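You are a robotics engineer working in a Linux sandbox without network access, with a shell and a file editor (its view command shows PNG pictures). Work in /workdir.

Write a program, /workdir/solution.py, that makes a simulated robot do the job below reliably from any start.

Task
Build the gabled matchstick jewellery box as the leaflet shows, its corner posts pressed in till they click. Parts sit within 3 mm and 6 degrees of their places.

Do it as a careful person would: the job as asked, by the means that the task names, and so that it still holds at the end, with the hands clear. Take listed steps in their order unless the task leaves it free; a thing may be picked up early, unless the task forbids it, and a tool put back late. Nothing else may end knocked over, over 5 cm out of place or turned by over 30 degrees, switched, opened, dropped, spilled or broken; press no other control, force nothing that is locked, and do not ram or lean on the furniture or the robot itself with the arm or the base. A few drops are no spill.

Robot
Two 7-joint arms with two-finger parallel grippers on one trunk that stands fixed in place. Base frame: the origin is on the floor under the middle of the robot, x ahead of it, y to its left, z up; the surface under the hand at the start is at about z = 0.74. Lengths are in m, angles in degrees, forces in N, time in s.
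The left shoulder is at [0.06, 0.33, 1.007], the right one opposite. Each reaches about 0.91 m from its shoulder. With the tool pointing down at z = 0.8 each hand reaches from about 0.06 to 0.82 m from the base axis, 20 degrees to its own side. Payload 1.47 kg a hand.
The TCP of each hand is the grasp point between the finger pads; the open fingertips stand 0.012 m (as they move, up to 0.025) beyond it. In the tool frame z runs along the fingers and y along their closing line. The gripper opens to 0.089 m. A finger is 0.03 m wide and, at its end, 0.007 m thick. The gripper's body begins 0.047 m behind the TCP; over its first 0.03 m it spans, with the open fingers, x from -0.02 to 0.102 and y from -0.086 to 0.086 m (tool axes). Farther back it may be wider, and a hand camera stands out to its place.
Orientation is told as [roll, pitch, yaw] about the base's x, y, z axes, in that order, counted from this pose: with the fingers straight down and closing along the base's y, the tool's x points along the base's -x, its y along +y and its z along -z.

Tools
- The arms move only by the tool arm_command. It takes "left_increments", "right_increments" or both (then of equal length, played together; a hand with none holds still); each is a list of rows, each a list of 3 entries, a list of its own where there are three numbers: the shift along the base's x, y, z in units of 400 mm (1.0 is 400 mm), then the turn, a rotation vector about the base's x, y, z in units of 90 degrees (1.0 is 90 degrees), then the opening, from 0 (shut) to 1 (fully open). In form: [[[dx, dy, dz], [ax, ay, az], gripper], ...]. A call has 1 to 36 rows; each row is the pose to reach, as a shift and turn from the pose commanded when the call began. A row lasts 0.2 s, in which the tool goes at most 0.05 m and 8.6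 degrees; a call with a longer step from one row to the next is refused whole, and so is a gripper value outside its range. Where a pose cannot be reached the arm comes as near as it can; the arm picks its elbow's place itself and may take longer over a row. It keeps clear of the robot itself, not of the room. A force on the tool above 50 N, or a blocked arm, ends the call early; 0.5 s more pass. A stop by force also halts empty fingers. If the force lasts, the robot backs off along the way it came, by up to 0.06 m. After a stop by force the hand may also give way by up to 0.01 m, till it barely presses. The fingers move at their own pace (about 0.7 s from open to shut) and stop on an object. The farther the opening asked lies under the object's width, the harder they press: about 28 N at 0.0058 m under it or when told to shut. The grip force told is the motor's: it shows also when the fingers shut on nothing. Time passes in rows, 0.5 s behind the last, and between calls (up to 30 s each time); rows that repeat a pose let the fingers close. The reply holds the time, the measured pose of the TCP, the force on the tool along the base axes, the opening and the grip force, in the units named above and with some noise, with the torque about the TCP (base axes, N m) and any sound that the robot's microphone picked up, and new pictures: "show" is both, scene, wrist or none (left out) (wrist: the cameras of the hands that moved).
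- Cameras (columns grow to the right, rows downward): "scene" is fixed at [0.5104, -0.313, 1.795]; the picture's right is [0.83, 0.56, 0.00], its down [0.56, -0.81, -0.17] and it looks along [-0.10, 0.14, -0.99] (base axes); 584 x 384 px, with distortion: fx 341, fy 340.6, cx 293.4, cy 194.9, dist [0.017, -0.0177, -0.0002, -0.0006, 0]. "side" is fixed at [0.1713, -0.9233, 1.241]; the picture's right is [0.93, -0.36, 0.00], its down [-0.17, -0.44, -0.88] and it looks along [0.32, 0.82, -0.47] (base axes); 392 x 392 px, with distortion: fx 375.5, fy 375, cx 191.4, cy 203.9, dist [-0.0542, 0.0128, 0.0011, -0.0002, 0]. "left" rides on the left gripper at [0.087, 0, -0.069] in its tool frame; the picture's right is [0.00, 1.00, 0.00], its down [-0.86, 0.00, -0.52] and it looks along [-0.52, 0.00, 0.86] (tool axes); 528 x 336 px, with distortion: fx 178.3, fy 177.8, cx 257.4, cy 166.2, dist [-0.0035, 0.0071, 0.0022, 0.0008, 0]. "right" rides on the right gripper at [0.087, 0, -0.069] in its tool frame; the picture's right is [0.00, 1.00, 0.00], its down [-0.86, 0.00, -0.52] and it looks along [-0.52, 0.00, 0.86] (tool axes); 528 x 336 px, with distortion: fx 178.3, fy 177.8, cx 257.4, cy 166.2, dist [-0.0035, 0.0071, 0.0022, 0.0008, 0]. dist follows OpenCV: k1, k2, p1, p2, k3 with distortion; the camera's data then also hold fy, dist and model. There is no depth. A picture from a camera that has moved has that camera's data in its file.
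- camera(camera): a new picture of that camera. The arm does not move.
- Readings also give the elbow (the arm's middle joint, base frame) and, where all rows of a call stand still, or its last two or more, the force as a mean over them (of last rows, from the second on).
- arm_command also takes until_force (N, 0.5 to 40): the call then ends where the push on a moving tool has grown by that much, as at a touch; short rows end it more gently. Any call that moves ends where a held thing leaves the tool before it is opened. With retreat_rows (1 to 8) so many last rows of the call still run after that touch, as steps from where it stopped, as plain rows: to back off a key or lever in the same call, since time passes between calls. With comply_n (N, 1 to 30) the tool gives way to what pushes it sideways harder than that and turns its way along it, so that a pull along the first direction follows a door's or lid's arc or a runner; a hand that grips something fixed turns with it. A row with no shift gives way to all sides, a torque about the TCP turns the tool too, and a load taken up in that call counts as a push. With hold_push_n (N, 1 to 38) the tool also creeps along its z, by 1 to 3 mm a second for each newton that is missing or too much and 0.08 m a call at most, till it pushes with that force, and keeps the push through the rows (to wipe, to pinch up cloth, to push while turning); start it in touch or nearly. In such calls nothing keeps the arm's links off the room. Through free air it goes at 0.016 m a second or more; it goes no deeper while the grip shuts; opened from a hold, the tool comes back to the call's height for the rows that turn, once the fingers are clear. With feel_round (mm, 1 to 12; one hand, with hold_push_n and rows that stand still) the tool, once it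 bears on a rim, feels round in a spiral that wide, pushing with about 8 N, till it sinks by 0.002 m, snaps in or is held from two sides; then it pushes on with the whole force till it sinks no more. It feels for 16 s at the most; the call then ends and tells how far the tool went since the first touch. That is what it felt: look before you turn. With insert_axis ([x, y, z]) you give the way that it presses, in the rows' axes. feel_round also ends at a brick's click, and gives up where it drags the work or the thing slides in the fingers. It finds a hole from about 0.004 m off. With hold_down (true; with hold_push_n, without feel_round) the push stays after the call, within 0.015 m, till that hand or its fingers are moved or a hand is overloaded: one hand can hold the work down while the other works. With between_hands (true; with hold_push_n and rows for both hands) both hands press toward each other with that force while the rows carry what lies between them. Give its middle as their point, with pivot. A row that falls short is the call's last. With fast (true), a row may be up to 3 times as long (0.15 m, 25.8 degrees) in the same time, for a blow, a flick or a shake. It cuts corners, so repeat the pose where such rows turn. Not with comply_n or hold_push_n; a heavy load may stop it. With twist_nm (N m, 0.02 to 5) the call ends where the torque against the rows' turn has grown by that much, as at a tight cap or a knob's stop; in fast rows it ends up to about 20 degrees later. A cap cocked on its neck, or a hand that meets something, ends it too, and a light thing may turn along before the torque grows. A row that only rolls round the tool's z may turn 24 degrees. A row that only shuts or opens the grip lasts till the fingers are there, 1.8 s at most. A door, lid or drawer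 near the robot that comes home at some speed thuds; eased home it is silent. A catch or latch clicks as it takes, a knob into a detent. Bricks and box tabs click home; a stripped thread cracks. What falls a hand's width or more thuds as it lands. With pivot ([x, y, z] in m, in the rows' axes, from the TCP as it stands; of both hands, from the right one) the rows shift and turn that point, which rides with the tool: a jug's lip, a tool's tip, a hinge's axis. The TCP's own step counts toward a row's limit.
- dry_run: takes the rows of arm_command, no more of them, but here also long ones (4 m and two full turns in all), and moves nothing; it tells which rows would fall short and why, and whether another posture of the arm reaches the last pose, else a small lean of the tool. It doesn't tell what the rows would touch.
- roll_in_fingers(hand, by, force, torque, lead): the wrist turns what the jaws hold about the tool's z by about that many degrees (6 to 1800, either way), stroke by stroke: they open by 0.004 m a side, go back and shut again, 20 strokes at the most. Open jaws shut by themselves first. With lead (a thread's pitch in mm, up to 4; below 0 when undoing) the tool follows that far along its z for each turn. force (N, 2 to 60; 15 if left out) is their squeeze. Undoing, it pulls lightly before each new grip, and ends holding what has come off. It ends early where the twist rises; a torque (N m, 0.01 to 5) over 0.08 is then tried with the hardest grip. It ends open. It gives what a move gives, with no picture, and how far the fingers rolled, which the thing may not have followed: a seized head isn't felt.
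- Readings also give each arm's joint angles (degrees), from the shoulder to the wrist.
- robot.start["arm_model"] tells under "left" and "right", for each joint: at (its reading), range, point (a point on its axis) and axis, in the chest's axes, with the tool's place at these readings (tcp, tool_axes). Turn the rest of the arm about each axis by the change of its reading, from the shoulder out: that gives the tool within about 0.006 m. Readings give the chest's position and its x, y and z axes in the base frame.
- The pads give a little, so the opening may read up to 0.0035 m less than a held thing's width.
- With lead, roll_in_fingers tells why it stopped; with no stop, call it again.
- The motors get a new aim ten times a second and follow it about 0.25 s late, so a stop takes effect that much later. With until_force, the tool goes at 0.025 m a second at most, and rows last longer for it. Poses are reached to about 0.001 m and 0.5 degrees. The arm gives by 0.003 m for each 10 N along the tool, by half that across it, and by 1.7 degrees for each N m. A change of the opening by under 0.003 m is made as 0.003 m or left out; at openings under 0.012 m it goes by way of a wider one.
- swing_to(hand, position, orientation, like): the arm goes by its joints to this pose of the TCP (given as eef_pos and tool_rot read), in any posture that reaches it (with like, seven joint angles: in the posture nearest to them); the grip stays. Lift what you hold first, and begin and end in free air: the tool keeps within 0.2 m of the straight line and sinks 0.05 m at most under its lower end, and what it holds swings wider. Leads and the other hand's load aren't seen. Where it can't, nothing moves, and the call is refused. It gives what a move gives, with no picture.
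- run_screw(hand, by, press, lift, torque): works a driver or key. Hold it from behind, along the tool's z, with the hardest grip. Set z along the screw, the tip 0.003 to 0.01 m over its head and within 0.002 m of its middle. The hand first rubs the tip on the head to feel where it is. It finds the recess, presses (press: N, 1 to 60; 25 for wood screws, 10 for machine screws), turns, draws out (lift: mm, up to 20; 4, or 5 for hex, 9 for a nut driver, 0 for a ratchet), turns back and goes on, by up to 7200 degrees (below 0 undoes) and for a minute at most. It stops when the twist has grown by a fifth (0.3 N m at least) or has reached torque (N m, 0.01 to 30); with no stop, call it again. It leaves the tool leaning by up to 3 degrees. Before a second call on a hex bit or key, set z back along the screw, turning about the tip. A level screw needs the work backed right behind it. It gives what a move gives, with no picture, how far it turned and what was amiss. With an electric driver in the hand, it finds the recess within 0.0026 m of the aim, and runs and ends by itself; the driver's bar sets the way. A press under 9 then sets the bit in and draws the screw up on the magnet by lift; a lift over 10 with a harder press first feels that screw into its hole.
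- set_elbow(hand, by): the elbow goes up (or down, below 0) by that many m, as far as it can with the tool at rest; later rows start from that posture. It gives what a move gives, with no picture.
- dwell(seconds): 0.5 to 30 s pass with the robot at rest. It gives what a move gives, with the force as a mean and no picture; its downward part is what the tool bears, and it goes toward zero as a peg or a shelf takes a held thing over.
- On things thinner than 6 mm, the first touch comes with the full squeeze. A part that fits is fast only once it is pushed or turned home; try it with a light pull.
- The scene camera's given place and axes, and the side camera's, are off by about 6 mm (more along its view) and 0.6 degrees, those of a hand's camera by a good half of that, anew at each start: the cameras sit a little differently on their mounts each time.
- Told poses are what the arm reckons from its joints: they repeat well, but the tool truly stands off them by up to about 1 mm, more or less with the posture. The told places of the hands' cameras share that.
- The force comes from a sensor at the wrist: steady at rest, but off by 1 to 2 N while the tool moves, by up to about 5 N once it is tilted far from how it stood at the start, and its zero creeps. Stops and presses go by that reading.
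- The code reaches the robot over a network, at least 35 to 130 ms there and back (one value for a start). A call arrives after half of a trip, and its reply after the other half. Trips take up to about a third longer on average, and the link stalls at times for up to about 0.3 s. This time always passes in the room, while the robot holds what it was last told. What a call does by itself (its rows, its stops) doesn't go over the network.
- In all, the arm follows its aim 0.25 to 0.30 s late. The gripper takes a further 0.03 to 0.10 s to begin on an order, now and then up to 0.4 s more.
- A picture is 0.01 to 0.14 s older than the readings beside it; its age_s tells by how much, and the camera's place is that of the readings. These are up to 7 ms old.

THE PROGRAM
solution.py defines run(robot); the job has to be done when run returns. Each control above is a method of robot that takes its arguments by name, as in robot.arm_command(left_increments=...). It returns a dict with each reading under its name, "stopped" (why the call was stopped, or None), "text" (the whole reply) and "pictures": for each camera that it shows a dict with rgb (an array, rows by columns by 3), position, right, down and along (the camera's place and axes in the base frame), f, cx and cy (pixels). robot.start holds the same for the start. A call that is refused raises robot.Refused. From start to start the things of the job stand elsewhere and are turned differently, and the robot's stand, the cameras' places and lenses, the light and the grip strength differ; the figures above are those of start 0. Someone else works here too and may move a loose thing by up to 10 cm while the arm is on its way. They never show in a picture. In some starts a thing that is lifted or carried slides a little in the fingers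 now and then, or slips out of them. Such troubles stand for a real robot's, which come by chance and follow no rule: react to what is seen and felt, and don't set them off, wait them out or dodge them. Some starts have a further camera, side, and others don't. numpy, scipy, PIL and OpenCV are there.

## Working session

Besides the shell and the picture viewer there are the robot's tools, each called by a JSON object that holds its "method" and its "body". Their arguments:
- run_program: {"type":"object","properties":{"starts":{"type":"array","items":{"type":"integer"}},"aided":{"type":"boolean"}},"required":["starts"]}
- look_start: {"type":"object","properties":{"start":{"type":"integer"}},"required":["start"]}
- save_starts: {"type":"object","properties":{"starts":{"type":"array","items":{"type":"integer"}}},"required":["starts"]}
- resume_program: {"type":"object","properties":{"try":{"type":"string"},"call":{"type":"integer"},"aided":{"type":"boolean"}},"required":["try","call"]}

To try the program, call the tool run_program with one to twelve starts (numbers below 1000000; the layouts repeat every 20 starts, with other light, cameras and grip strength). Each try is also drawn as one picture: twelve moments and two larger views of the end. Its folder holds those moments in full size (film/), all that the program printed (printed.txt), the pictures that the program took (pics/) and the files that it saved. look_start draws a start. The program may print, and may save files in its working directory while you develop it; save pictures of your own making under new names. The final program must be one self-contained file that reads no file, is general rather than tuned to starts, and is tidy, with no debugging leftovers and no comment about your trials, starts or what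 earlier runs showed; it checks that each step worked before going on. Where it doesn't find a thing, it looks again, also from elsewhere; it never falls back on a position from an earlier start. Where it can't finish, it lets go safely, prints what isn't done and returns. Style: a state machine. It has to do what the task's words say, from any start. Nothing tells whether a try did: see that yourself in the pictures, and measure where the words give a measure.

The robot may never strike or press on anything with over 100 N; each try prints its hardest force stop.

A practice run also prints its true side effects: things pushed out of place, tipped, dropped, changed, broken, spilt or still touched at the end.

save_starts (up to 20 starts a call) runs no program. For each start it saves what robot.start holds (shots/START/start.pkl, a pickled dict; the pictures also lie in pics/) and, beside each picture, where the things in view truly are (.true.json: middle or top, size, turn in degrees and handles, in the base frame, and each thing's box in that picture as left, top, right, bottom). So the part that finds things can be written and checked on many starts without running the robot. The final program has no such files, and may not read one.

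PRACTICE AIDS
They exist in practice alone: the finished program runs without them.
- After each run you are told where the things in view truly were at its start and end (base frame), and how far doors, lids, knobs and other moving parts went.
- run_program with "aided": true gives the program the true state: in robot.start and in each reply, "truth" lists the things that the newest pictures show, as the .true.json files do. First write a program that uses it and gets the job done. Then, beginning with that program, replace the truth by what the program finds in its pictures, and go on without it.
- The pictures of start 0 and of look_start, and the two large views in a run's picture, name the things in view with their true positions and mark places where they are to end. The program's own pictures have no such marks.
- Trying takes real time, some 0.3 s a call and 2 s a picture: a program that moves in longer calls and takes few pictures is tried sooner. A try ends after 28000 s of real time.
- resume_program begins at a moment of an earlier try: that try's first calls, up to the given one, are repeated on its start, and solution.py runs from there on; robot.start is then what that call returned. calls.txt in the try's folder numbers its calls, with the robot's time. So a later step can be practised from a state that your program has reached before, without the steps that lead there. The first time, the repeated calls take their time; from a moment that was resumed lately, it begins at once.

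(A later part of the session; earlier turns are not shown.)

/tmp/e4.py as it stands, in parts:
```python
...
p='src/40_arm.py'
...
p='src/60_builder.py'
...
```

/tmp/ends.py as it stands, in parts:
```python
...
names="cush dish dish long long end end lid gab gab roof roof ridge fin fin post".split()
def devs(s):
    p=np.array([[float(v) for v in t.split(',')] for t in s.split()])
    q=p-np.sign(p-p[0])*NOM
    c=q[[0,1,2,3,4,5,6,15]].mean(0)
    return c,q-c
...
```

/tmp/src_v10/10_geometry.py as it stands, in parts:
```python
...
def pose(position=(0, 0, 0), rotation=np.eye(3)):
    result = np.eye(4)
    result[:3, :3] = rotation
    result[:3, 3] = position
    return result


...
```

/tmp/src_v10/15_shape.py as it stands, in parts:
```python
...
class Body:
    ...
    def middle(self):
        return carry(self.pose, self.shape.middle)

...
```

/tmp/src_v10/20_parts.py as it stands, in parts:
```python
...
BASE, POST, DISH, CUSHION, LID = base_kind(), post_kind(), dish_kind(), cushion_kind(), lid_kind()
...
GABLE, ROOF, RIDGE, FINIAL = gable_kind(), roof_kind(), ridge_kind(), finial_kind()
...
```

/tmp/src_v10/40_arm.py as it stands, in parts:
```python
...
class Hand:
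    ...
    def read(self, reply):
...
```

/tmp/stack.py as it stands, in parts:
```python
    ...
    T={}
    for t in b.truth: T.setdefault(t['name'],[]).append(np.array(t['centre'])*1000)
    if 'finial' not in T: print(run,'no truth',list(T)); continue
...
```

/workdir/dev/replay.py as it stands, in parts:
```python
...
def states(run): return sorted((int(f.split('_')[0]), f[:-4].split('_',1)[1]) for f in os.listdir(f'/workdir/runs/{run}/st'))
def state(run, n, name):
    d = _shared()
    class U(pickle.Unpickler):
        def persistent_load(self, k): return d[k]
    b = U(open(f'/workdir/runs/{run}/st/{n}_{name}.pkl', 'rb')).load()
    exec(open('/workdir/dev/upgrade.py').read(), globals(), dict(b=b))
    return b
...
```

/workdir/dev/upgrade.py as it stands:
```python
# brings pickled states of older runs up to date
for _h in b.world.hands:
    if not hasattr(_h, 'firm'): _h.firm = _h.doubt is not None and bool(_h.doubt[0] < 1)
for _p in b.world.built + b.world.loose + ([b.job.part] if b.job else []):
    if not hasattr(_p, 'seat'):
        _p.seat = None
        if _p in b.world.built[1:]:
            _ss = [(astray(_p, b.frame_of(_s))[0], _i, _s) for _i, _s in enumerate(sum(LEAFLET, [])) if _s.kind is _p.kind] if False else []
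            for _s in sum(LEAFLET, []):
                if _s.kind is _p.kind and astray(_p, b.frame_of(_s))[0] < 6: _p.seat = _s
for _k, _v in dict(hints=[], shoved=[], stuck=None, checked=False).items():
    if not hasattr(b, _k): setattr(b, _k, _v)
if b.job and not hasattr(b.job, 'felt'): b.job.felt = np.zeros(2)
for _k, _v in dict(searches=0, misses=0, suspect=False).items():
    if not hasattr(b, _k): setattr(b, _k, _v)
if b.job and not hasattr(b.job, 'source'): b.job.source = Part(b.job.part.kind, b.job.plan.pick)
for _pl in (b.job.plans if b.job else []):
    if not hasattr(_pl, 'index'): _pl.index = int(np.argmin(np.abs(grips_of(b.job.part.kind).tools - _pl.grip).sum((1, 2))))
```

```bash
cd /workdir && sed -i "s/for t in b.truth:/for t in getattr(b,'truth',[]):/" /tmp/stack.py && python /tmp/stack.py
```

```text
027_start41 no truth []
027_start46 no truth []
027_start50 no truth []
027_start56 no truth []
027_start58 no truth []
029_start108 no truth []
029_start109 no truth []
029_start110 no truth []
029_start111 no truth []
029_start112 no truth []
029_start114 no truth []
029_start115 no truth []
029_start116 no truth []
030_start69 no truth []
031_start120  base [0.5 0.2] lid  [-0.6  0. ] est [-0.6 -0.2] ridg [-0.6  0. ] est [-0.9  0.7] fini [-0.6  0.5] est [-1.2  0.5] max 1.2
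031_start121  base [1.6 0.1] lid  [0.4 1. ] est [-0.3  1.3] ridg [1.4 2. ] est [-0.2  1.8] fini [0.4 2. ] est [-0.4  1.8] max 2.0
031_start126  base [1.  0.5] lid  [0.4 1. ] est [-0.9 -0.5] ridg [0.4 0. ] est [-0.8 -0.3] fini [0.4 0. ] est [-0.8 -0.2] max 0.4
031_start131  base [ 0.5 -0.8] lid  [0.4 0. ] est [-0.6  0.1] ridg [-0.6  1. ] est [-0.7  0.9] fini [-0.6  1. ] est [-0.6  1. ] max 1.2
034_start162  base [ 0.1 -0.4] lid  [-0.6 -1. ] est [-1.  -0.8] ridg [-1.6  0. ] est [-0.6 -1.1] fini [-1.6 -0.5] est [-1.1 -0.9] max 1.9
034_start163  base [ 0.6 -0.5] lid  [0.4 0. ] est [-0.2 -0.3] ridg [-0.6 -2. ] est [-0.4 -0.8] fini [-0.1 -2. ] est [-0.4 -1.9] max 2.1
034_start165  base [0.3 0.8] lid  [-0.6  0. ] est [-0.7 -0.8] ridg [-0.6 -1. ] est [-0.6 -1.1] fini [-0.6 -1. ] est [-1.  -1.2] max 1.2
034_start168  base [ 0.8 -0.1] lid  [-0.6  1. ] est [-0.8  0.7] ridg [-0.6  0. ] est [-1.2  1. ] fini [-0.6  0. ] est [-1.1  0.2] max 0.6
034_start169  base [1.8 1.6] lid  [-0.6  1. ] est [-1.1 -0.9] ridg [-0.6  0. ] est [-1.1 -0.3] fini [-0.6  0. ] est [-1.4 -0.6] max 0.6
034_start170  base [ 1.3 -0.6] lid  [1.4 0. ] est [ 0.  -0.3] ridg [1.4 1. ] est [ 0.4 -0.3] fini [1.4 1. ] est [ 0.2 -0.5] max 1.7
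034_start173  base [ 0.3 -0.1] lid  [-0.6  0. ] est [-0.8 -0.2] ridg [ 0.4 -2. ] est [-0.5 -0.6] fini [ 1.4 -2. ] est [ 0.1 -0.8] max 2.4
034_start199  base [1.8 0.1] lid  [ 0.4 -1. ] est [-0.9 -0.9] ridg [ 0.4 -2. ] est [-1.5 -2.2] fini [ 0.4 -2. ] est [-1.3 -1.9] max 2.0
lid true [-0.02  0.17] [0.64 0.69] est [-0.65 -0.23] [0.33 0.64] err [0.47 0.67]
gable true [0.07 0.04] [0.62 0.63] est [-0.57 -0.1 ] [0.45 0.48] err [0.4  0.61]
roof true [-0.1  -0.08] [0.58 0.84] est [-0.67  0.01] [0.43 0.49] err [0.55 0.77]
ridge true [-0.1  -0.25] [0.87 1.23] est [-0.68 -0.17] [0.47 1.06] err [0.76 0.82]
finial true [-0.06 -0.25] [0.85 1.25] est [-0.76 -0.37] [0.51 1.07] err [0.61 0.58]
```

```bash
cd /workdir && cat > /tmp/walk.py <<'EOF'
exec(open('/workdir/dev/replay.py').read())
import glob,sys
for d in sorted(sum([glob.glob(f'/workdir/runs/{r}_start*') for r in sys.argv[1:]],[])):
    if not open(d+'/printed.txt').read().strip().endswith('left 0'): continue
    run=os.path.basename(d); sts=states(run); last=None; print(run)
    sts=[s for s in sts if s[1] in('choose','verify','insert','finish')][-42:]
    for n,name in sts:
        b=state(run,n,name); w=b.world
        if not any(p.kind is LID for p in w.built): continue
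        base=w.built[0].pose[:3,3]
        c=np.array([np.round((base[0]-18.6)/50)*50+18.6, np.round((base[1]-25)/50)*50+25])
        T={t['name']:np.array(t['centre'])*1000 for t in b.truth}
        if 'lid board' not in T: continue
        lid=(T['lid board'][:2]-c).round(1)
        r=(T['ridge'][:2]-c).round(1) if 'ridge' in T and abs(T['ridge'][2]-905)<2 else None
        est={p.kind.name:(p.middle[:2]-base[:2]).round(1) for p in w.built if p.kind in (LID,RIDGE)}
        key=(str(lid),str(r))
        if key!=last: print('  ',n,name,b.job.part.kind.name if b.job else '', 'lid',lid,'ridge',r,'est',*est.values())
        last=key
EOF
python /tmp/walk.py 034 031
```

```text
031_start120
   741 choose  lid [-0.6  0. ] ridge None est [ 0.1 -0.6]
   990 verify ridge lid [-0.6  0. ] ridge [-0.6  0. ] est [-0.6 -0.3]
   1127 verify finial lid [-0.6  0. ] ridge [-0.6  1. ] est [-0.6 -0.3] [-0.7  0.3]
   1180 verify finial lid [-0.6  0. ] ridge [-0.6  0. ] est [-0.6 -0.2] [-0.9  0.7]
031_start121
   927 choose  lid [0.4 0. ] ridge None est [-0.2  0. ]
   1019 verify gable lid [-0.6  0. ] ridge None est [-0.2  0.8]
   1070 verify roof panel lid [0.4 0. ] ridge None est [-0.3  0.5]
   1187 verify ridge lid [0.4 0. ] ridge [1.4 1. ] est [-0.4  1.3]
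   1263 insert finial lid [0.4 0. ] ridge [0.4 1. ] est [-0.4  1.3] [-0.9  1.6]
   1271 insert finial lid [0.4 0. ] ridge [1.4 1. ] est [-0.4  1.3] [-0.9  1.7]
   1278 insert finial lid [0.4 0. ] ridge [1.4 2. ] est [-0.4  1.3] [-0.7  2.1]
   1288 insert finial lid [0.4 0. ] ridge [0.4 1. ] est [-0.4  1.3] [-0.9  1.9]
   1295 insert finial lid [0.4 0. ] ridge [1.4 2. ] est [-0.4  1.3] [-0.8  2.2]
   1332 insert finial lid [0.4 0. ] ridge [1.4 3. ] est [-0.3  1.3] [-0.   2.2]
   1340 insert finial lid [0.4 0. ] ridge [1.4 2. ] est [-0.3  1.3] [-0.   2.1]
   1373 insert finial lid [0.4 1. ] ridge [1.4 2. ] est [-0.3  1.3] [0.1 2. ]
   1381 verify finial lid [0.4 1. ] ridge [1.4 1. ] est [-0.3  1.3] [0.1 2. ]
   1435 verify finial lid [0.4 1. ] ridge [1.4 2. ] est [-0.3  1.3] [-0.2  1.8]
031_start126
   763 choose  lid [0.4 0. ] ridge None est [-0.   0.1]
   813 verify gable lid [0.4 1. ] ridge None est [-0.6 -0.1]
   1019 verify ridge lid [0.4 1. ] ridge [0.4 1. ] est [-0.9 -0.5]
   1215 verify finial lid [0.4 1. ] ridge [0.4 0. ] est [-0.9 -0.5] [-0.8 -0.3]
031_start131
   1183 choose  lid [0.4 0. ] ridge None est [-0.2  0.2]
   1461 verify ridge lid [0.4 0. ] ridge [0.4 0. ] est [-0.6  0.1]
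   1528 verify finial lid [0.4 0. ] ridge [0.4 1. ] est [-0.6  0.1] [-0.5  0.5]
   1582 verify finial lid [0.4 0. ] ridge [-0.6  1. ] est [-0.6  0.1] [-0.7  0.9]
034_start162
   734 choose  lid [-0.6 -1. ] ridge None est [-1.1 -0.1]
   970 verify ridge lid [-0.6 -1. ] ridge [-0.6 -1. ] est [-1.  -0.8]
   1095 verify finial lid [-0.6 -1. ] ridge [-1.6  0. ] est [-1.  -0.8] [-0.6 -1.1]
034_start163
   699 choose  lid [-0.6  0. ] ridge None est [-0.8 -0. ]
   822 verify gable lid [0.4 0. ] ridge None est [-0.5  1. ]
   998 verify ridge lid [0.4 0. ] ridge [ 0.4 -1. ] est [-0.2 -0.3]
   1074 verify finial lid [0.4 0. ] ridge [ 0.4 -2. ] est [-0.2 -0.3] [-0.2 -0.7]
   1125 verify finial lid [0.4 0. ] ridge [-0.6 -2. ] est [-0.2 -0.3] [-0.4 -0.8]
034_start165
   662 choose  lid [-0.6  0. ] ridge None est [-0.1 -0.7]
   915 verify ridge lid [-0.6  0. ] ridge [-0.6  0. ] est [-0.7 -0.8]
   992 verify finial lid [-0.6  0. ] ridge [-0.6 -1. ] est [-0.7 -0.8] [-0.8 -1. ]
034_start168
   725 choose  lid [-0.6  1. ] ridge None est [-0.1  0.4]
   1005 verify ridge lid [-0.6  1. ] ridge [-0.6  1. ] est [-0.8  0.7]
   1120 verify finial lid [-0.6  1. ] ridge [-0.6  0. ] est [-0.8  0.7] [-1.2  1. ]
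034_start169
   634 choose  lid [0.4 0. ] ridge None est [-0.1 -0.5]
   806 insert roof panel lid [-0.6  1. ] ridge None est [-0.8 -0.2]
   999 verify ridge lid [-0.6  1. ] ridge [-0.6  1. ] est [-1.1 -0.9]
   1117 verify finial lid [-0.6  1. ] ridge [-0.6  0. ] est [-1.1 -0.9] [-1.1 -0.3]
034_start170
   658 choose  lid [ 0.4 -1. ] ridge None est [ 0.3 -0.5]
   709 verify gable lid [0.4 0. ] ridge None est [-0.2 -0.5]
   763 verify gable lid [ 0.4 -1. ] ridge None est [-0.2 -0.2]
   815 verify roof panel lid [1.4 0. ] ridge None est [ 0.7 -0.3]
   921 verify ridge lid [1.4 0. ] ridge [ 1.4 -1. ] est [-0.  -0.3]
   999 verify finial lid [ 1.4 -1. ] ridge [ 1.4 -1. ] est [ 0.  -0.3] [ 0.5 -0.4]
   1049 verify finial lid [1.4 0. ] ridge [1.4 1. ] est [ 0.  -0.3] [ 0.4 -0.3]
034_start173
   635 choose  lid [0.4 0. ] ridge None est [-0.2 -0.5]
   682 verify gable lid [-0.6  0. ] ridge None est [-0.5 -0.4]
   885 verify ridge lid [-0.6  0. ] ridge [-0.6 -1. ] est [-0.8 -0.2]
   963 verify finial lid [-0.6  0. ] ridge [0.4 0. ] est [-0.8 -0.2] [-0.3 -0.2]
   1014 verify finial lid [-0.6  0. ] ridge [ 0.4 -2. ] est [-0.8 -0.2] [-0.5 -0.6]
034_start199
   866 choose  lid [-0.6 -1. ] ridge None est [-1.2 -0.6]
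   997 verify roof panel lid [ 0.4 -1. ] ridge None est [-1.4 -0.4]
   1093 verify ridge lid [ 0.4 -1. ] ridge [-0.6 -1. ] est [-1.1 -0.8]
   1171 verify finial lid [ 0.4 -1. ] ridge [-0.6 -2. ] est [-1.1 -0.8] [-1.5 -1.2]
   1237 insert finial lid [ 0.4 -1. ] ridge [ 0.4 -2. ] est [-1.1 -0.9] [-1.5 -1.5]
   1282 insert finial lid [ 0.4 -1. ] ridge [ 0.4 -1. ] est [-1.1 -0.9] [-1.5 -1.9]
   1359 insert finial lid [ 0.4 -1. ] ridge [ 0.4 -2. ] est [-0.9 -0.9] [-1.3 -1.8]
```

{"method": "run_program", "body": {"starts": [353,355,357,359,372,374,376,378], "aided": false}}

```text
start 353: the program ran to its end; ended at 1509 s after 1044 calls; force stops 0; side effects: none; picture: runs/037_start353/film.png
truly, at the start (base frame, m): ring cushion middle [0.46, -0.069, 0.763], turned 35.0 degrees; earring dish middle [0.482, -0.157, 0.763], turned -90.0 degrees; earring dish middle [0.46, -0.248, 0.763], turned 167.0 degrees; long wall middle [0.727, 0.345, 0.788], turned -90.0 degrees; long wall middle [0.68, 0.345, 0.788], turned -90.0 degrees; end wall middle [0.633, 0.4, 0.788], turned -90.0 degrees; end wall middle [0.633, 0.29, 0.788], turned -90.0 degrees; lid board middle [0.512, 0.075, 0.769], turned -90.0 degrees; gable end middle [0.532, 0.35, 0.778], turned -90.0 degrees; gable end middle [0.584, 0.35, 0.778], turned 90.0 degrees; roof panel middle [0.587, -0.15, 0.762], turned -90.0 degrees; roof panel middle [0.699, -0.15, 0.762], turned 90.0 degrees; ridge middle [0.716, -0.256, 0.769], turned -2.0 degrees; finial middle [0.599, -0.281, 0.762], turned 46.0 degrees; finial middle [0.567, -0.368, 0.747], turned -179.0 degrees; corner post middle [0.473, 0.445, 0.794], turned -90.0 degrees
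truly, at the end (base frame, m): ring cushion middle [0.67, 0.075, 0.769], turned -90.0 degrees; earring dish middle [0.669, 0.123, 0.769], turned -90.0 degrees; earring dish middle [0.669, 0.028, 0.769], turned 90.0 degrees; long wall middle [0.712, 0.075, 0.804], turned -90.0 degrees; long wall middle [0.627, 0.075, 0.804], turned -90.0 degrees; end wall middle [0.669, 0.155, 0.804], turned -180.0 degrees; end wall middle [0.67, -0.005, 0.804], turned -180.0 degrees; lid board middle [0.668, 0.075, 0.857], turned 90.0 degrees; gable end middle [0.668, 0.149, 0.874], turned -180.0 degrees; gable end middle [0.669, 0.001, 0.874], turned 1.0 degrees; roof panel middle [0.631, 0.073, 0.877], turned -90.0 degrees; roof panel middle [0.706, 0.075, 0.877], turned 90.0 degrees; ridge middle [0.668, 0.076, 0.905], turned 90.0 degrees; finial middle [0.668, 0.134, 0.923], turned -47.0 degrees; finial middle [0.669, 0.018, 0.923], turned 82.0 degrees; corner post middle [0.712, -0.005, 0.8], turned -180.0 degrees

start 355: the program ran to its end; ended at 2039 s after 1305 calls; force stops 0; side effects: none; picture: runs/037_start355/film.png
truly, at the start (base frame, m): ring cushion middle [0.438, -0.477, 0.763], turned -102.0 degrees; earring dish middle [0.482, -0.307, 0.763], turned -90.0 degrees; earring dish middle [0.538, -0.437, 0.763], turned -113.0 degrees; long wall middle [0.727, 0.195, 0.788], turned -90.0 degrees; long wall middle [0.68, 0.195, 0.788], turned -90.0 degrees; end wall middle [0.633, 0.25, 0.788], turned -90.0 degrees; end wall middle [0.633, 0.14, 0.788], turned -90.0 degrees; lid board middle [0.512, -0.075, 0.769], turned -90.0 degrees; gable end middle [0.532, 0.2, 0.778], turned -90.0 degrees; gable end middle [0.584, 0.2, 0.778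], turned 90.0 degrees; roof panel middle [0.589, -0.285, 0.762], turned 76.0 degrees; roof panel middle [0.717, -0.326, 0.762], turned 108.0 degrees; ridge middle [0.662, -0.443, 0.769], turned 0.0 degrees; finial middle [0.416, -0.25, 0.747], turned -23.0 degrees; finial middle [0.442, -0.419, 0.762], turned 0.0 degrees; corner post middle [0.473, 0.295, 0.794], turned -90.0 degrees
truly, at the end (base frame, m): ring cushion middle [0.67, -0.075, 0.769], turned 90.0 degrees; earring dish middle [0.669, -0.122, 0.769], turned -90.0 degrees; earring dish middle [0.669, -0.028, 0.769], turned -90.0 degrees; long wall middle [0.712, -0.075, 0.804], turned -90.0 degrees; long wall middle [0.627, -0.075, 0.804], turned 90.0 degrees; end wall middle [0.669, 0.005, 0.804], turned -180.0 degrees; end wall middle [0.67, -0.154, 0.804], turned -180.0 degrees; lid board middle [0.668, -0.075, 0.857], turned -90.0 degrees; gable end middle [0.668, -0.148, 0.874], turned 0.0 degrees; gable end middle [0.668, 0.0, 0.874], turned 180.0 degrees; roof panel middle [0.706, -0.074, 0.877], turned 90.0 degrees; roof panel middle [0.631, -0.075, 0.877], turned -90.0 degrees; ridge middle [0.668, -0.075, 0.905], turned 90.0 degrees; finial middle [0.668, -0.133, 0.923], turned 23.0 degrees; finial middle [0.668, -0.018, 0.923], turned 79.0 degrees; corner post middle [0.627, -0.155, 0.8], turned -91.0 degrees
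Hitch: the fingers did not close on the finial.
Hitch: the fingers did not close on the finial.
Hitch: the fingers did not close on the finial.

start 357: the program ran to its end; ended at 1810 s after 1176 calls; force stops 0; side effects: none; picture: runs/037_start357/film.png
truly, at the start (base frame, m): ring cushion middle [0.355, -0.131, 0.763], turned -172.0 degrees; earring dish middle [0.324, -0.368, 0.759], turned -81.0 degrees; earring dish middle [0.371, -0.219, 0.763], turned -62.0 degrees; long wall middle [0.627, 0.295, 0.788], turned -90.0 degrees; long wall middle [0.58, 0.295, 0.788], turned -90.0 degrees; end wall middle [0.533, 0.35, 0.788], turned -90.0 degrees; end wall middle [0.533, 0.24, 0.788], turned -90.0 degrees; lid board middle [0.412, 0.025, 0.769], turned -90.0 degrees; gable end middle [0.432, 0.3, 0.778], turned -90.0 degrees; gable end middle [0.484, 0.3, 0.778], turned 90.0 degrees; roof panel middle [0.487, -0.2, 0.762], turned -90.0 degrees; roof panel middle [0.599, -0.2, 0.762], turned 90.0 degrees; ridge middle [0.598, -0.314, 0.769], turned 175.0 degrees; finial middle [0.536, -0.384, 0.762], turned 55.0 degrees; finial middle [0.342, -0.292, 0.762], turned -127.0 degrees; corner post middle [0.373, 0.395, 0.794], turned -90.0 degrees
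truly, at the end (base frame, m): ring cushion middle [0.569, 0.025, 0.769], turned -90.0 degrees; earring dish middle [0.569, -0.022, 0.769], turned 90.0 degrees; earring dish middle [0.568, 0.072, 0.769], turned -90.0 degrees; long wall middle [0.611, 0.025, 0.804], turned -90.0 degrees; long wall middle [0.526, 0.025, 0.804], turned 90.0 degrees; end wall middle [0.568, 0.105, 0.804], turned -179.0 degrees; end wall middle [0.569, -0.055, 0.804], turned 0.0 degrees; lid board middle [0.569, 0.025, 0.857], turned 90.0 degrees; gable end middle [0.569, 0.098, 0.874], turned 180.0 degrees; gable end middle [0.569, -0.049, 0.874], turned 0.0 degrees; roof panel middle [0.532, 0.024, 0.877], turned -90.0 degrees; roof panel middle [0.606, 0.024, 0.877], turned 90.0 degrees; ridge middle [0.569, 0.024, 0.905], turned -90.0 degrees; finial middle [0.569, -0.035, 0.923], turned 174.0 degrees; finial middle [0.569, 0.082, 0.923], turned -7.0 degrees; corner post middle [0.526, 0.105, 0.8], turned -90.0 degrees
Hitch: the gable has left the fingers.
Hitch: the fingers did not close on the gable.
Hitch: the roof panel has left the fingers.

start 359: the program ran to its end; ended at 2192 s after 1482 calls; force stops 0; side effects: none; picture: runs/037_start359/film.png
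truly, at the start (base frame, m): ring cushion middle [0.394, -0.119, 0.763], turned -145.0 degrees; earring dish middle [0.398, -0.21, 0.763], turned 119.0 degrees; earring dish middle [0.413, -0.38, 0.763], turned 91.0 degrees; long wall middle [0.677, 0.295, 0.788], turned -90.0 degrees; long wall middle [0.63, 0.295, 0.788], turned -90.0 degrees; end wall middle [0.583, 0.35, 0.788], turned -90.0 degrees; end wall middle [0.583, 0.24, 0.788], turned -90.0 degrees; lid board middle [0.462, 0.025, 0.769], turned -90.0 degrees; gable end middle [0.482, 0.3, 0.778], turned -90.0 degrees; gable end middle [0.534, 0.3, 0.778], turned 90.0 degrees; roof panel middle [0.551, -0.211, 0.762], turned -9.0 degrees; roof panel middle [0.732, -0.265, 0.76], turned -176.0 degrees; ridge middle [0.612, -0.343, 0.769], turned 0.0 degrees; finial middle [0.561, -0.3, 0.762], turned 119.0 degrees; finial middle [0.516, -0.43, 0.747], turned -101.0 degrees; corner post middle [0.423, 0.395, 0.794], turned -90.0 degrees
truly, at the end (base frame, m): ring cushion middle [0.619, 0.026, 0.769], turned -90.0 degrees; earring dish middle [0.619, 0.072, 0.769], turned 91.0 degrees; earring dish middle [0.619, -0.022, 0.769], turned 90.0 degrees; long wall middle [0.661, 0.025, 0.804], turned -90.0 degrees; long wall middle [0.576, 0.025, 0.804], turned 90.0 degrees; end wall middle [0.619, -0.055, 0.804], turned -180.0 degrees; end wall middle [0.619, 0.106, 0.804], turned 0.0 degrees; lid board middle [0.618, 0.025, 0.857], turned -90.0 degrees; gable end middle [0.619, 0.098, 0.874], turned -180.0 degrees; gable end middle [0.619, -0.05, 0.874], turned 0.0 degrees; roof panel middle [0.581, 0.024, 0.877], turned -90.0 degrees; roof panel middle [0.656, 0.024, 0.877], turned 90.0 degrees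; ridge middle [0.619, 0.023, 0.905], turned 90.0 degrees; finial middle [0.619, -0.035, 0.923], turned 110.0 degrees; finial middle [0.619, 0.081, 0.923], turned -113.0 degrees; corner post middle [0.661, 0.106, 0.8], turned -90.0 degrees
Hitch: the end wall has left the fingers.
Hitch: the gable has left the fingers.
Hitch: the finial did not go in.

start 372: the program ran to its end; ended at 1559 s after 1062 calls; force stops 0; side effects: none; picture: runs/037_start372/film.png
truly, at the start (base frame, m): ring cushion middle [0.414, -0.12, 0.763], turned 3.0 degrees; earring dish middle [0.367, -0.22, 0.763], turned -2.0 degrees; earring dish middle [0.462, -0.365, 0.763], turned 115.0 degrees; long wall middle [0.627, 0.295, 0.788], turned -90.0 degrees; long wall middle [0.58, 0.295, 0.788], turned -90.0 degrees; end wall middle [0.533, 0.35, 0.788], turned -90.0 degrees; end wall middle [0.533, 0.24, 0.788], turned -90.0 degrees; lid board middle [0.412, 0.025, 0.769], turned -90.0 degrees; gable end middle [0.432, 0.3, 0.778], turned -90.0 degrees; gable end middle [0.484, 0.3, 0.778], turned 90.0 degrees; roof panel middle [0.487, -0.2, 0.762], turned -90.0 degrees; roof panel middle [0.599, -0.2, 0.762], turned 90.0 degrees; ridge middle [0.644, -0.349, 0.769], turned -4.0 degrees; finial middle [0.321, -0.273, 0.747], turned -96.0 degrees; finial middle [0.548, -0.369, 0.762], turned 6.0 degrees; corner post middle [0.373, 0.395, 0.794], turned -90.0 degrees
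truly, at the end (base frame, m): ring cushion middle [0.569, 0.024, 0.769], turned 90.0 degrees; earring dish middle [0.569, 0.072, 0.769], turned 90.0 degrees; earring dish middle [0.569, -0.022, 0.769], turned 90.0 degrees; long wall middle [0.611, 0.025, 0.804], turned -90.0 degrees; long wall middle [0.526, 0.024, 0.804], turned 90.0 degrees; end wall middle [0.569, 0.104, 0.804], turned -180.0 degrees; end wall middle [0.569, -0.056, 0.804], turned 0.0 degrees; lid board middle [0.568, 0.025, 0.857], turned -90.0 degrees; gable end middle [0.568, 0.099, 0.874], turned -180.0 degrees; gable end middle [0.569, -0.048, 0.874], turned 0.0 degrees; roof panel middle [0.531, 0.026, 0.877], turned -90.0 degrees; roof panel middle [0.606, 0.026, 0.877], turned 90.0 degrees; ridge middle [0.568, 0.027, 0.905], turned -90.0 degrees; finial middle [0.568, 0.085, 0.923], turned -81.0 degrees; finial middle [0.569, -0.031, 0.923], turned -173.0 degrees; corner post middle [0.526, 0.105, 0.8], turned -90.0 degrees

start 374: the program ran to its end; ended at 1625 s after 1123 calls; force stops 0; side effects: none; picture: runs/037_start374/film.png
truly, at the start (base frame, m): ring cushion middle [0.297, -0.173, 0.763], turned -27.0 degrees; earring dish middle [0.332, -0.257, 0.763], turned -90.0 degrees; earring dish middle [0.325, -0.346, 0.763], turned 94.0 degrees; long wall middle [0.577, 0.245, 0.788], turned -90.0 degrees; long wall middle [0.53, 0.245, 0.788], turned -90.0 degrees; end wall middle [0.483, 0.3, 0.788], turned -90.0 degrees; end wall middle [0.483, 0.19, 0.788], turned -90.0 degrees; lid board middle [0.362, -0.025, 0.769], turned -90.0 degrees; gable end middle [0.382, 0.25, 0.778], turned -90.0 degrees; gable end middle [0.434, 0.25, 0.778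], turned 90.0 degrees; roof panel middle [0.437, -0.25, 0.762], turned -90.0 degrees; roof panel middle [0.59, -0.315, 0.762], turned -6.0 degrees; ridge middle [0.512, -0.393, 0.769], turned 0.0 degrees; finial middle [0.402, -0.351, 0.762], turned -72.0 degrees; finial middle [0.536, -0.429, 0.762], turned -4.0 degrees; corner post middle [0.323, 0.345, 0.794], turned -90.0 degrees
truly, at the end (base frame, m): ring cushion middle [0.518, -0.025, 0.769], turned 90.0 degrees; earring dish middle [0.519, -0.073, 0.769], turned 90.0 degrees; earring dish middle [0.519, 0.022, 0.769], turned 90.0 degrees; long wall middle [0.561, -0.025, 0.804], turned -90.0 degrees; long wall middle [0.476, -0.025, 0.804], turned 90.0 degrees; end wall middle [0.519, 0.055, 0.804], turned -180.0 degrees; end wall middle [0.518, -0.105, 0.804], turned 180.0 degrees; lid board middle [0.519, -0.024, 0.857], turned -90.0 degrees; gable end middle [0.519, 0.049, 0.874], turned -180.0 degrees; gable end middle [0.519, -0.098, 0.874], turned 1.0 degrees; roof panel middle [0.481, -0.025, 0.877], turned -90.0 degrees; roof panel middle [0.556, -0.025, 0.877], turned 90.0 degrees; ridge middle [0.518, -0.024, 0.905], turned -90.0 degrees; finial middle [0.518, 0.034, 0.923], turned 67.0 degrees; finial middle [0.518, -0.082, 0.923], turned 90.0 degrees; corner post middle [0.477, 0.055, 0.8], turned 0.0 degrees
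Hitch: the cushion has left the fingers.
Hitch: the ridge has left the fingers.
Hitch: the finial has left the fingers.

start 376: the program ran to its end; ended at 1979 s after 1255 calls; force stops 0; side effects: none; picture: runs/037_start376/film.png
truly, at the start (base frame, m): ring cushion middle [0.355, -0.28, 0.763], turned -18.0 degrees; earring dish middle [0.273, -0.527, 0.758], turned 6.0 degrees; earring dish middle [0.276, -0.455, 0.758], turned -180.0 degrees; long wall middle [0.577, 0.145, 0.788], turned -90.0 degrees; long wall middle [0.53, 0.145, 0.788], turned -90.0 degrees; end wall middle [0.483, 0.2, 0.788], turned -90.0 degrees; end wall middle [0.483, 0.09, 0.788], turned -90.0 degrees; lid board middle [0.362, -0.125, 0.769], turned -90.0 degrees; gable end middle [0.382, 0.15, 0.778], turned -90.0 degrees; gable end middle [0.434, 0.15, 0.778], turned 90.0 degrees; roof panel middle [0.437, -0.35, 0.762], turned -90.0 degrees; roof panel middle [0.549, -0.35, 0.762], turned 90.0 degrees; ridge middle [0.604, -0.501, 0.769], turned 41.0 degrees; finial middle [0.327, -0.363, 0.762], turned 43.0 degrees; finial middle [0.334, -0.507, 0.763], turned 149.0 degrees; corner post middle [0.323, 0.245, 0.794], turned -90.0 degrees
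truly, at the end (base frame, m): ring cushion middle [0.519, -0.124, 0.769], turned 90.0 degrees; earring dish middle [0.519, -0.077, 0.769], turned -91.0 degrees; earring dish middle [0.52, -0.171, 0.769], turned -90.0 degrees; long wall middle [0.476, -0.125, 0.804], turned -90.0 degrees; long wall middle [0.561, -0.124, 0.804], turned -90.0 degrees; end wall middle [0.519, -0.204, 0.804], turned 180.0 degrees; end wall middle [0.519, -0.044, 0.804], turned 180.0 degrees; lid board middle [0.519, -0.124, 0.857], turned -90.0 degrees; gable end middle [0.518, -0.05, 0.874], turned -180.0 degrees; gable end middle [0.519, -0.198, 0.874], turned 0.0 degrees; roof panel middle [0.481, -0.124, 0.877], turned -90.0 degrees; roof panel middle [0.556, -0.125, 0.877], turned 90.0 degrees; ridge middle [0.519, -0.124, 0.905], turned 90.0 degrees; finial middle [0.519, -0.065, 0.923], turned 52.0 degrees; finial middle [0.518, -0.182, 0.923], turned 158.0 degrees; corner post middle [0.477, -0.204, 0.8], turned -90.0 degrees
Hitch: there is nothing under the cushion.

start 378: the program ran to its end; ended at 1476 s after 1047 calls; force stops 0; side effects: none; picture: runs/037_start378/film.png
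truly, at the start (base frame, m): ring cushion middle [0.389, -0.209, 0.763], turned 35.0 degrees; earring dish middle [0.556, -0.417, 0.763], turned 105.0 degrees; earring dish middle [0.432, -0.354, 0.763], turned 22.0 degrees; long wall middle [0.677, 0.245, 0.788], turned -90.0 degrees; long wall middle [0.63, 0.245, 0.788], turned -90.0 degrees; end wall middle [0.583, 0.3, 0.788], turned -90.0 degrees; end wall middle [0.583, 0.19, 0.788], turned -90.0 degrees; lid board middle [0.469, -0.014, 0.769], turned 92.0 degrees; gable end middle [0.482, 0.25, 0.778], turned -90.0 degrees; gable end middle [0.534, 0.25, 0.778], turned 90.0 degrees; roof panel middle [0.537, -0.25, 0.762], turned -90.0 degrees; roof panel middle [0.634, -0.222, 0.762], turned 87.0 degrees; ridge middle [0.64, -0.387, 0.769], turned 65.0 degrees; finial middle [0.493, -0.418, 0.762], turned 50.0 degrees; finial middle [0.552, -0.149, 0.762], turned 107.0 degrees; corner post middle [0.423, 0.345, 0.794], turned -90.0 degrees
truly, at the end (base frame, m): ring cushion middle [0.619, -0.025, 0.769], turned 90.0 degrees; earring dish middle [0.619, -0.072, 0.769], turned 90.0 degrees; earring dish middle [0.618, 0.022, 0.769], turned 90.0 degrees; long wall middle [0.661, -0.025, 0.804], turned 90.0 degrees; long wall middle [0.576, -0.025, 0.804], turned -90.0 degrees; end wall middle [0.619, -0.105, 0.804], turned 180.0 degrees; end wall middle [0.618, 0.055, 0.804], turned -180.0 degrees; lid board middle [0.619, -0.025, 0.857], turned 90.0 degrees; gable end middle [0.618, 0.049, 0.874], turned -179.0 degrees; gable end middle [0.62, -0.099, 0.874], turned 1.0 degrees; roof panel middle [0.582, -0.025, 0.877], turned -90.0 degrees; roof panel middle [0.656, -0.025, 0.877], turned 91.0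 degrees; ridge middle [0.619, -0.025, 0.905], turned 90.0 degrees; finial middle [0.619, -0.083, 0.923], turned 159.0 degrees; finial middle [0.619, 0.033, 0.923], turned 142.0 degrees; corner post middle [0.576, 0.055, 0.8], turned -180.0 degrees
Hitch: the fingers met something beside the lid.
```

```bash
cd /workdir && cat > /tmp/ends2.py <<'EOF'
exec(open('/tmp/ends.py').read().split('if __name__')[0])
D={
353:"670,75 669,123 669,28 712,75 627,75 669,155 670,-5 668,75 668,149 669,1 631,73 706,75 668,76 668,134 669,18 712,-5",
355:"670,-75 669,-122 669,-28 712,-75 627,-75 669,5 670,-154 668,-75 668,-148 668,0 706,-74 631,-75 668,-75 668,-133 668,-18 627,-155",
357:"569,25 569,-22 568,72 611,25 526,25 568,105 569,-55 569,25 569,98 569,-49 532,24 606,24 569,24 569,-35 569,82 526,105",
359:"619,26 619,72 619,-22 661,25 576,25 619,-55 619,106 618,25 619,98 619,-50 581,24 656,24 619,23 619,-35 619,81 661,106",
372:"569,24 569,72 569,-22 611,25 526,24 569,104 569,-56 568,25 568,99 569,-48 531,26 606,26 568,27 568,85 569,-31 526,105",
374:"518,-25 519,-73 519,22 561,-25 476,-25 519,55 518,-105 519,-24 519,49 519,-98 481,-25 556,-25 518,-24 518,34 518,-82 477,55",
376:"519,-124 519,-77 520,-171 476,-125 561,-124 519,-204 519,-44 519,-124 518,-50 519,-198 481,-124 556,-125 519,-124 519,-65 518,-182 477,-204",
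378:"619,-25 619,-72 618,22 661,-25 576,-25 619,-105 618,55 619,-25 618,49 620,-99 582,-25 656,-25 619,-25 619,-83 619,33 576,55",
}
for k,s in D.items():
    c,d=devs(s); n=np.linalg.norm(d,axis=1); print(k,c.round(1),"worst",names[n.argmax()],n.max().round(1))
EOF
python /tmp/ends2.py; cat runs/035_start*/printed.txt runs/036_start*/printed.txt runs/037_start*/printed.txt | sort | uniq -c; grep -l "left the fingers" runs/03[567]_start*/printed.txt | wc -l
python - <<'EOF'
import glob,os,cv2,numpy as np
for run,lo,hi in (('037_start376',0,0),):
    fs=[f for f in sorted(glob.glob(f'/workdir/runs/{run}/pics/*.png'),key=lambda f:int(os.path.basename(f).split('_')[0])) if '/000_' not in f]
    cam=[(int(l.split()[0]),l.split()[1]) for l in open(f'/workdir/runs/{run}/calls.txt') if l.split()[-1]=='camera']
    print(len(fs),len(cam))
    ims=[]
    for (c,t),f in list(zip(cam,fs))[38:86]:
        im=cv2.resize(cv2.imread(f),(264,168)); cv2.putText(im,f'{c} {t}s {os.path.basename(f)[:-4]}',(2,12),0,0.4,(0,255,255),1); ims.append(im)
    cv2.imwrite('/tmp/sheet376.png',np.vstack([np.hstack(ims[i:i+6]) for i in range(0,48,6)]))
EOF
```

```text
353 [669.4  75.1] worst roof 2.3
355 [669.4 -74.9] worst fin 1.8
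357 [568.6  25. ] worst fin 2.0
359 [618.8  25.4] worst ridge 2.4
372 [568.8  24.5] worst ridge 2.6
374 [518.7 -25.1] worst ridge 1.3
376 [ 519.1 -124.1] worst fin 1.1
378 [618.6 -25. ] worst gab 1.4
      2 Hitch: the cushion has left the fingers.
      4 Hitch: the end wall has left the fingers.
      3 Hitch: the fingers did not close on the finial.
      1 Hitch: the fingers did not close on the gable.
      1 Hitch: the fingers met something beside the lid.
      1 Hitch: the finial did not go in.
      1 Hitch: the finial does not sit in its place.
      1 Hitch: the finial has left the fingers.
      3 Hitch: the gable has left the fingers.
      3 Hitch: the post has left the fingers.
      1 Hitch: the ridge has left the fingers.
      3 Hitch: the right hand did not get where it was sent.
      1 Hitch: the roof panel has left the fingers.
      2 Hitch: there is nothing under the cushion.
8
201 201
```

View /tmp/sheet376.png

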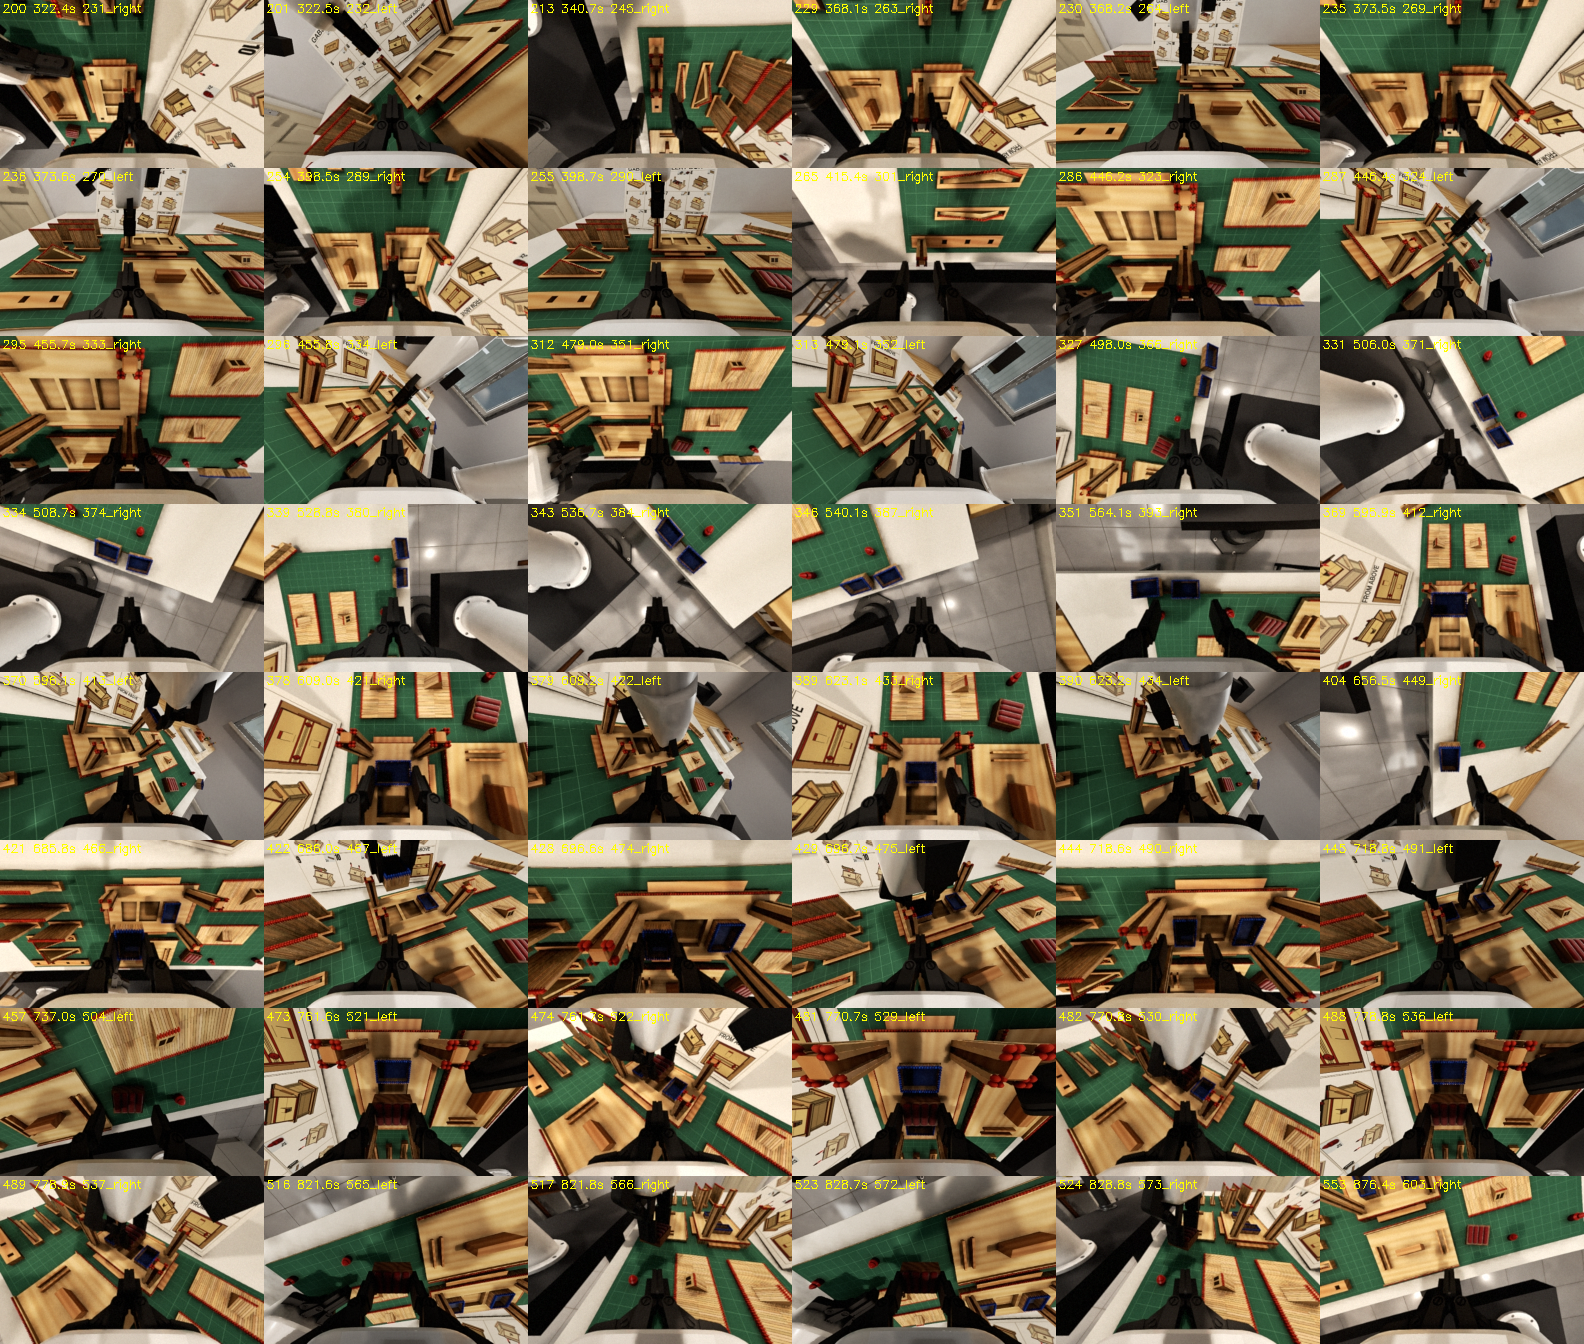

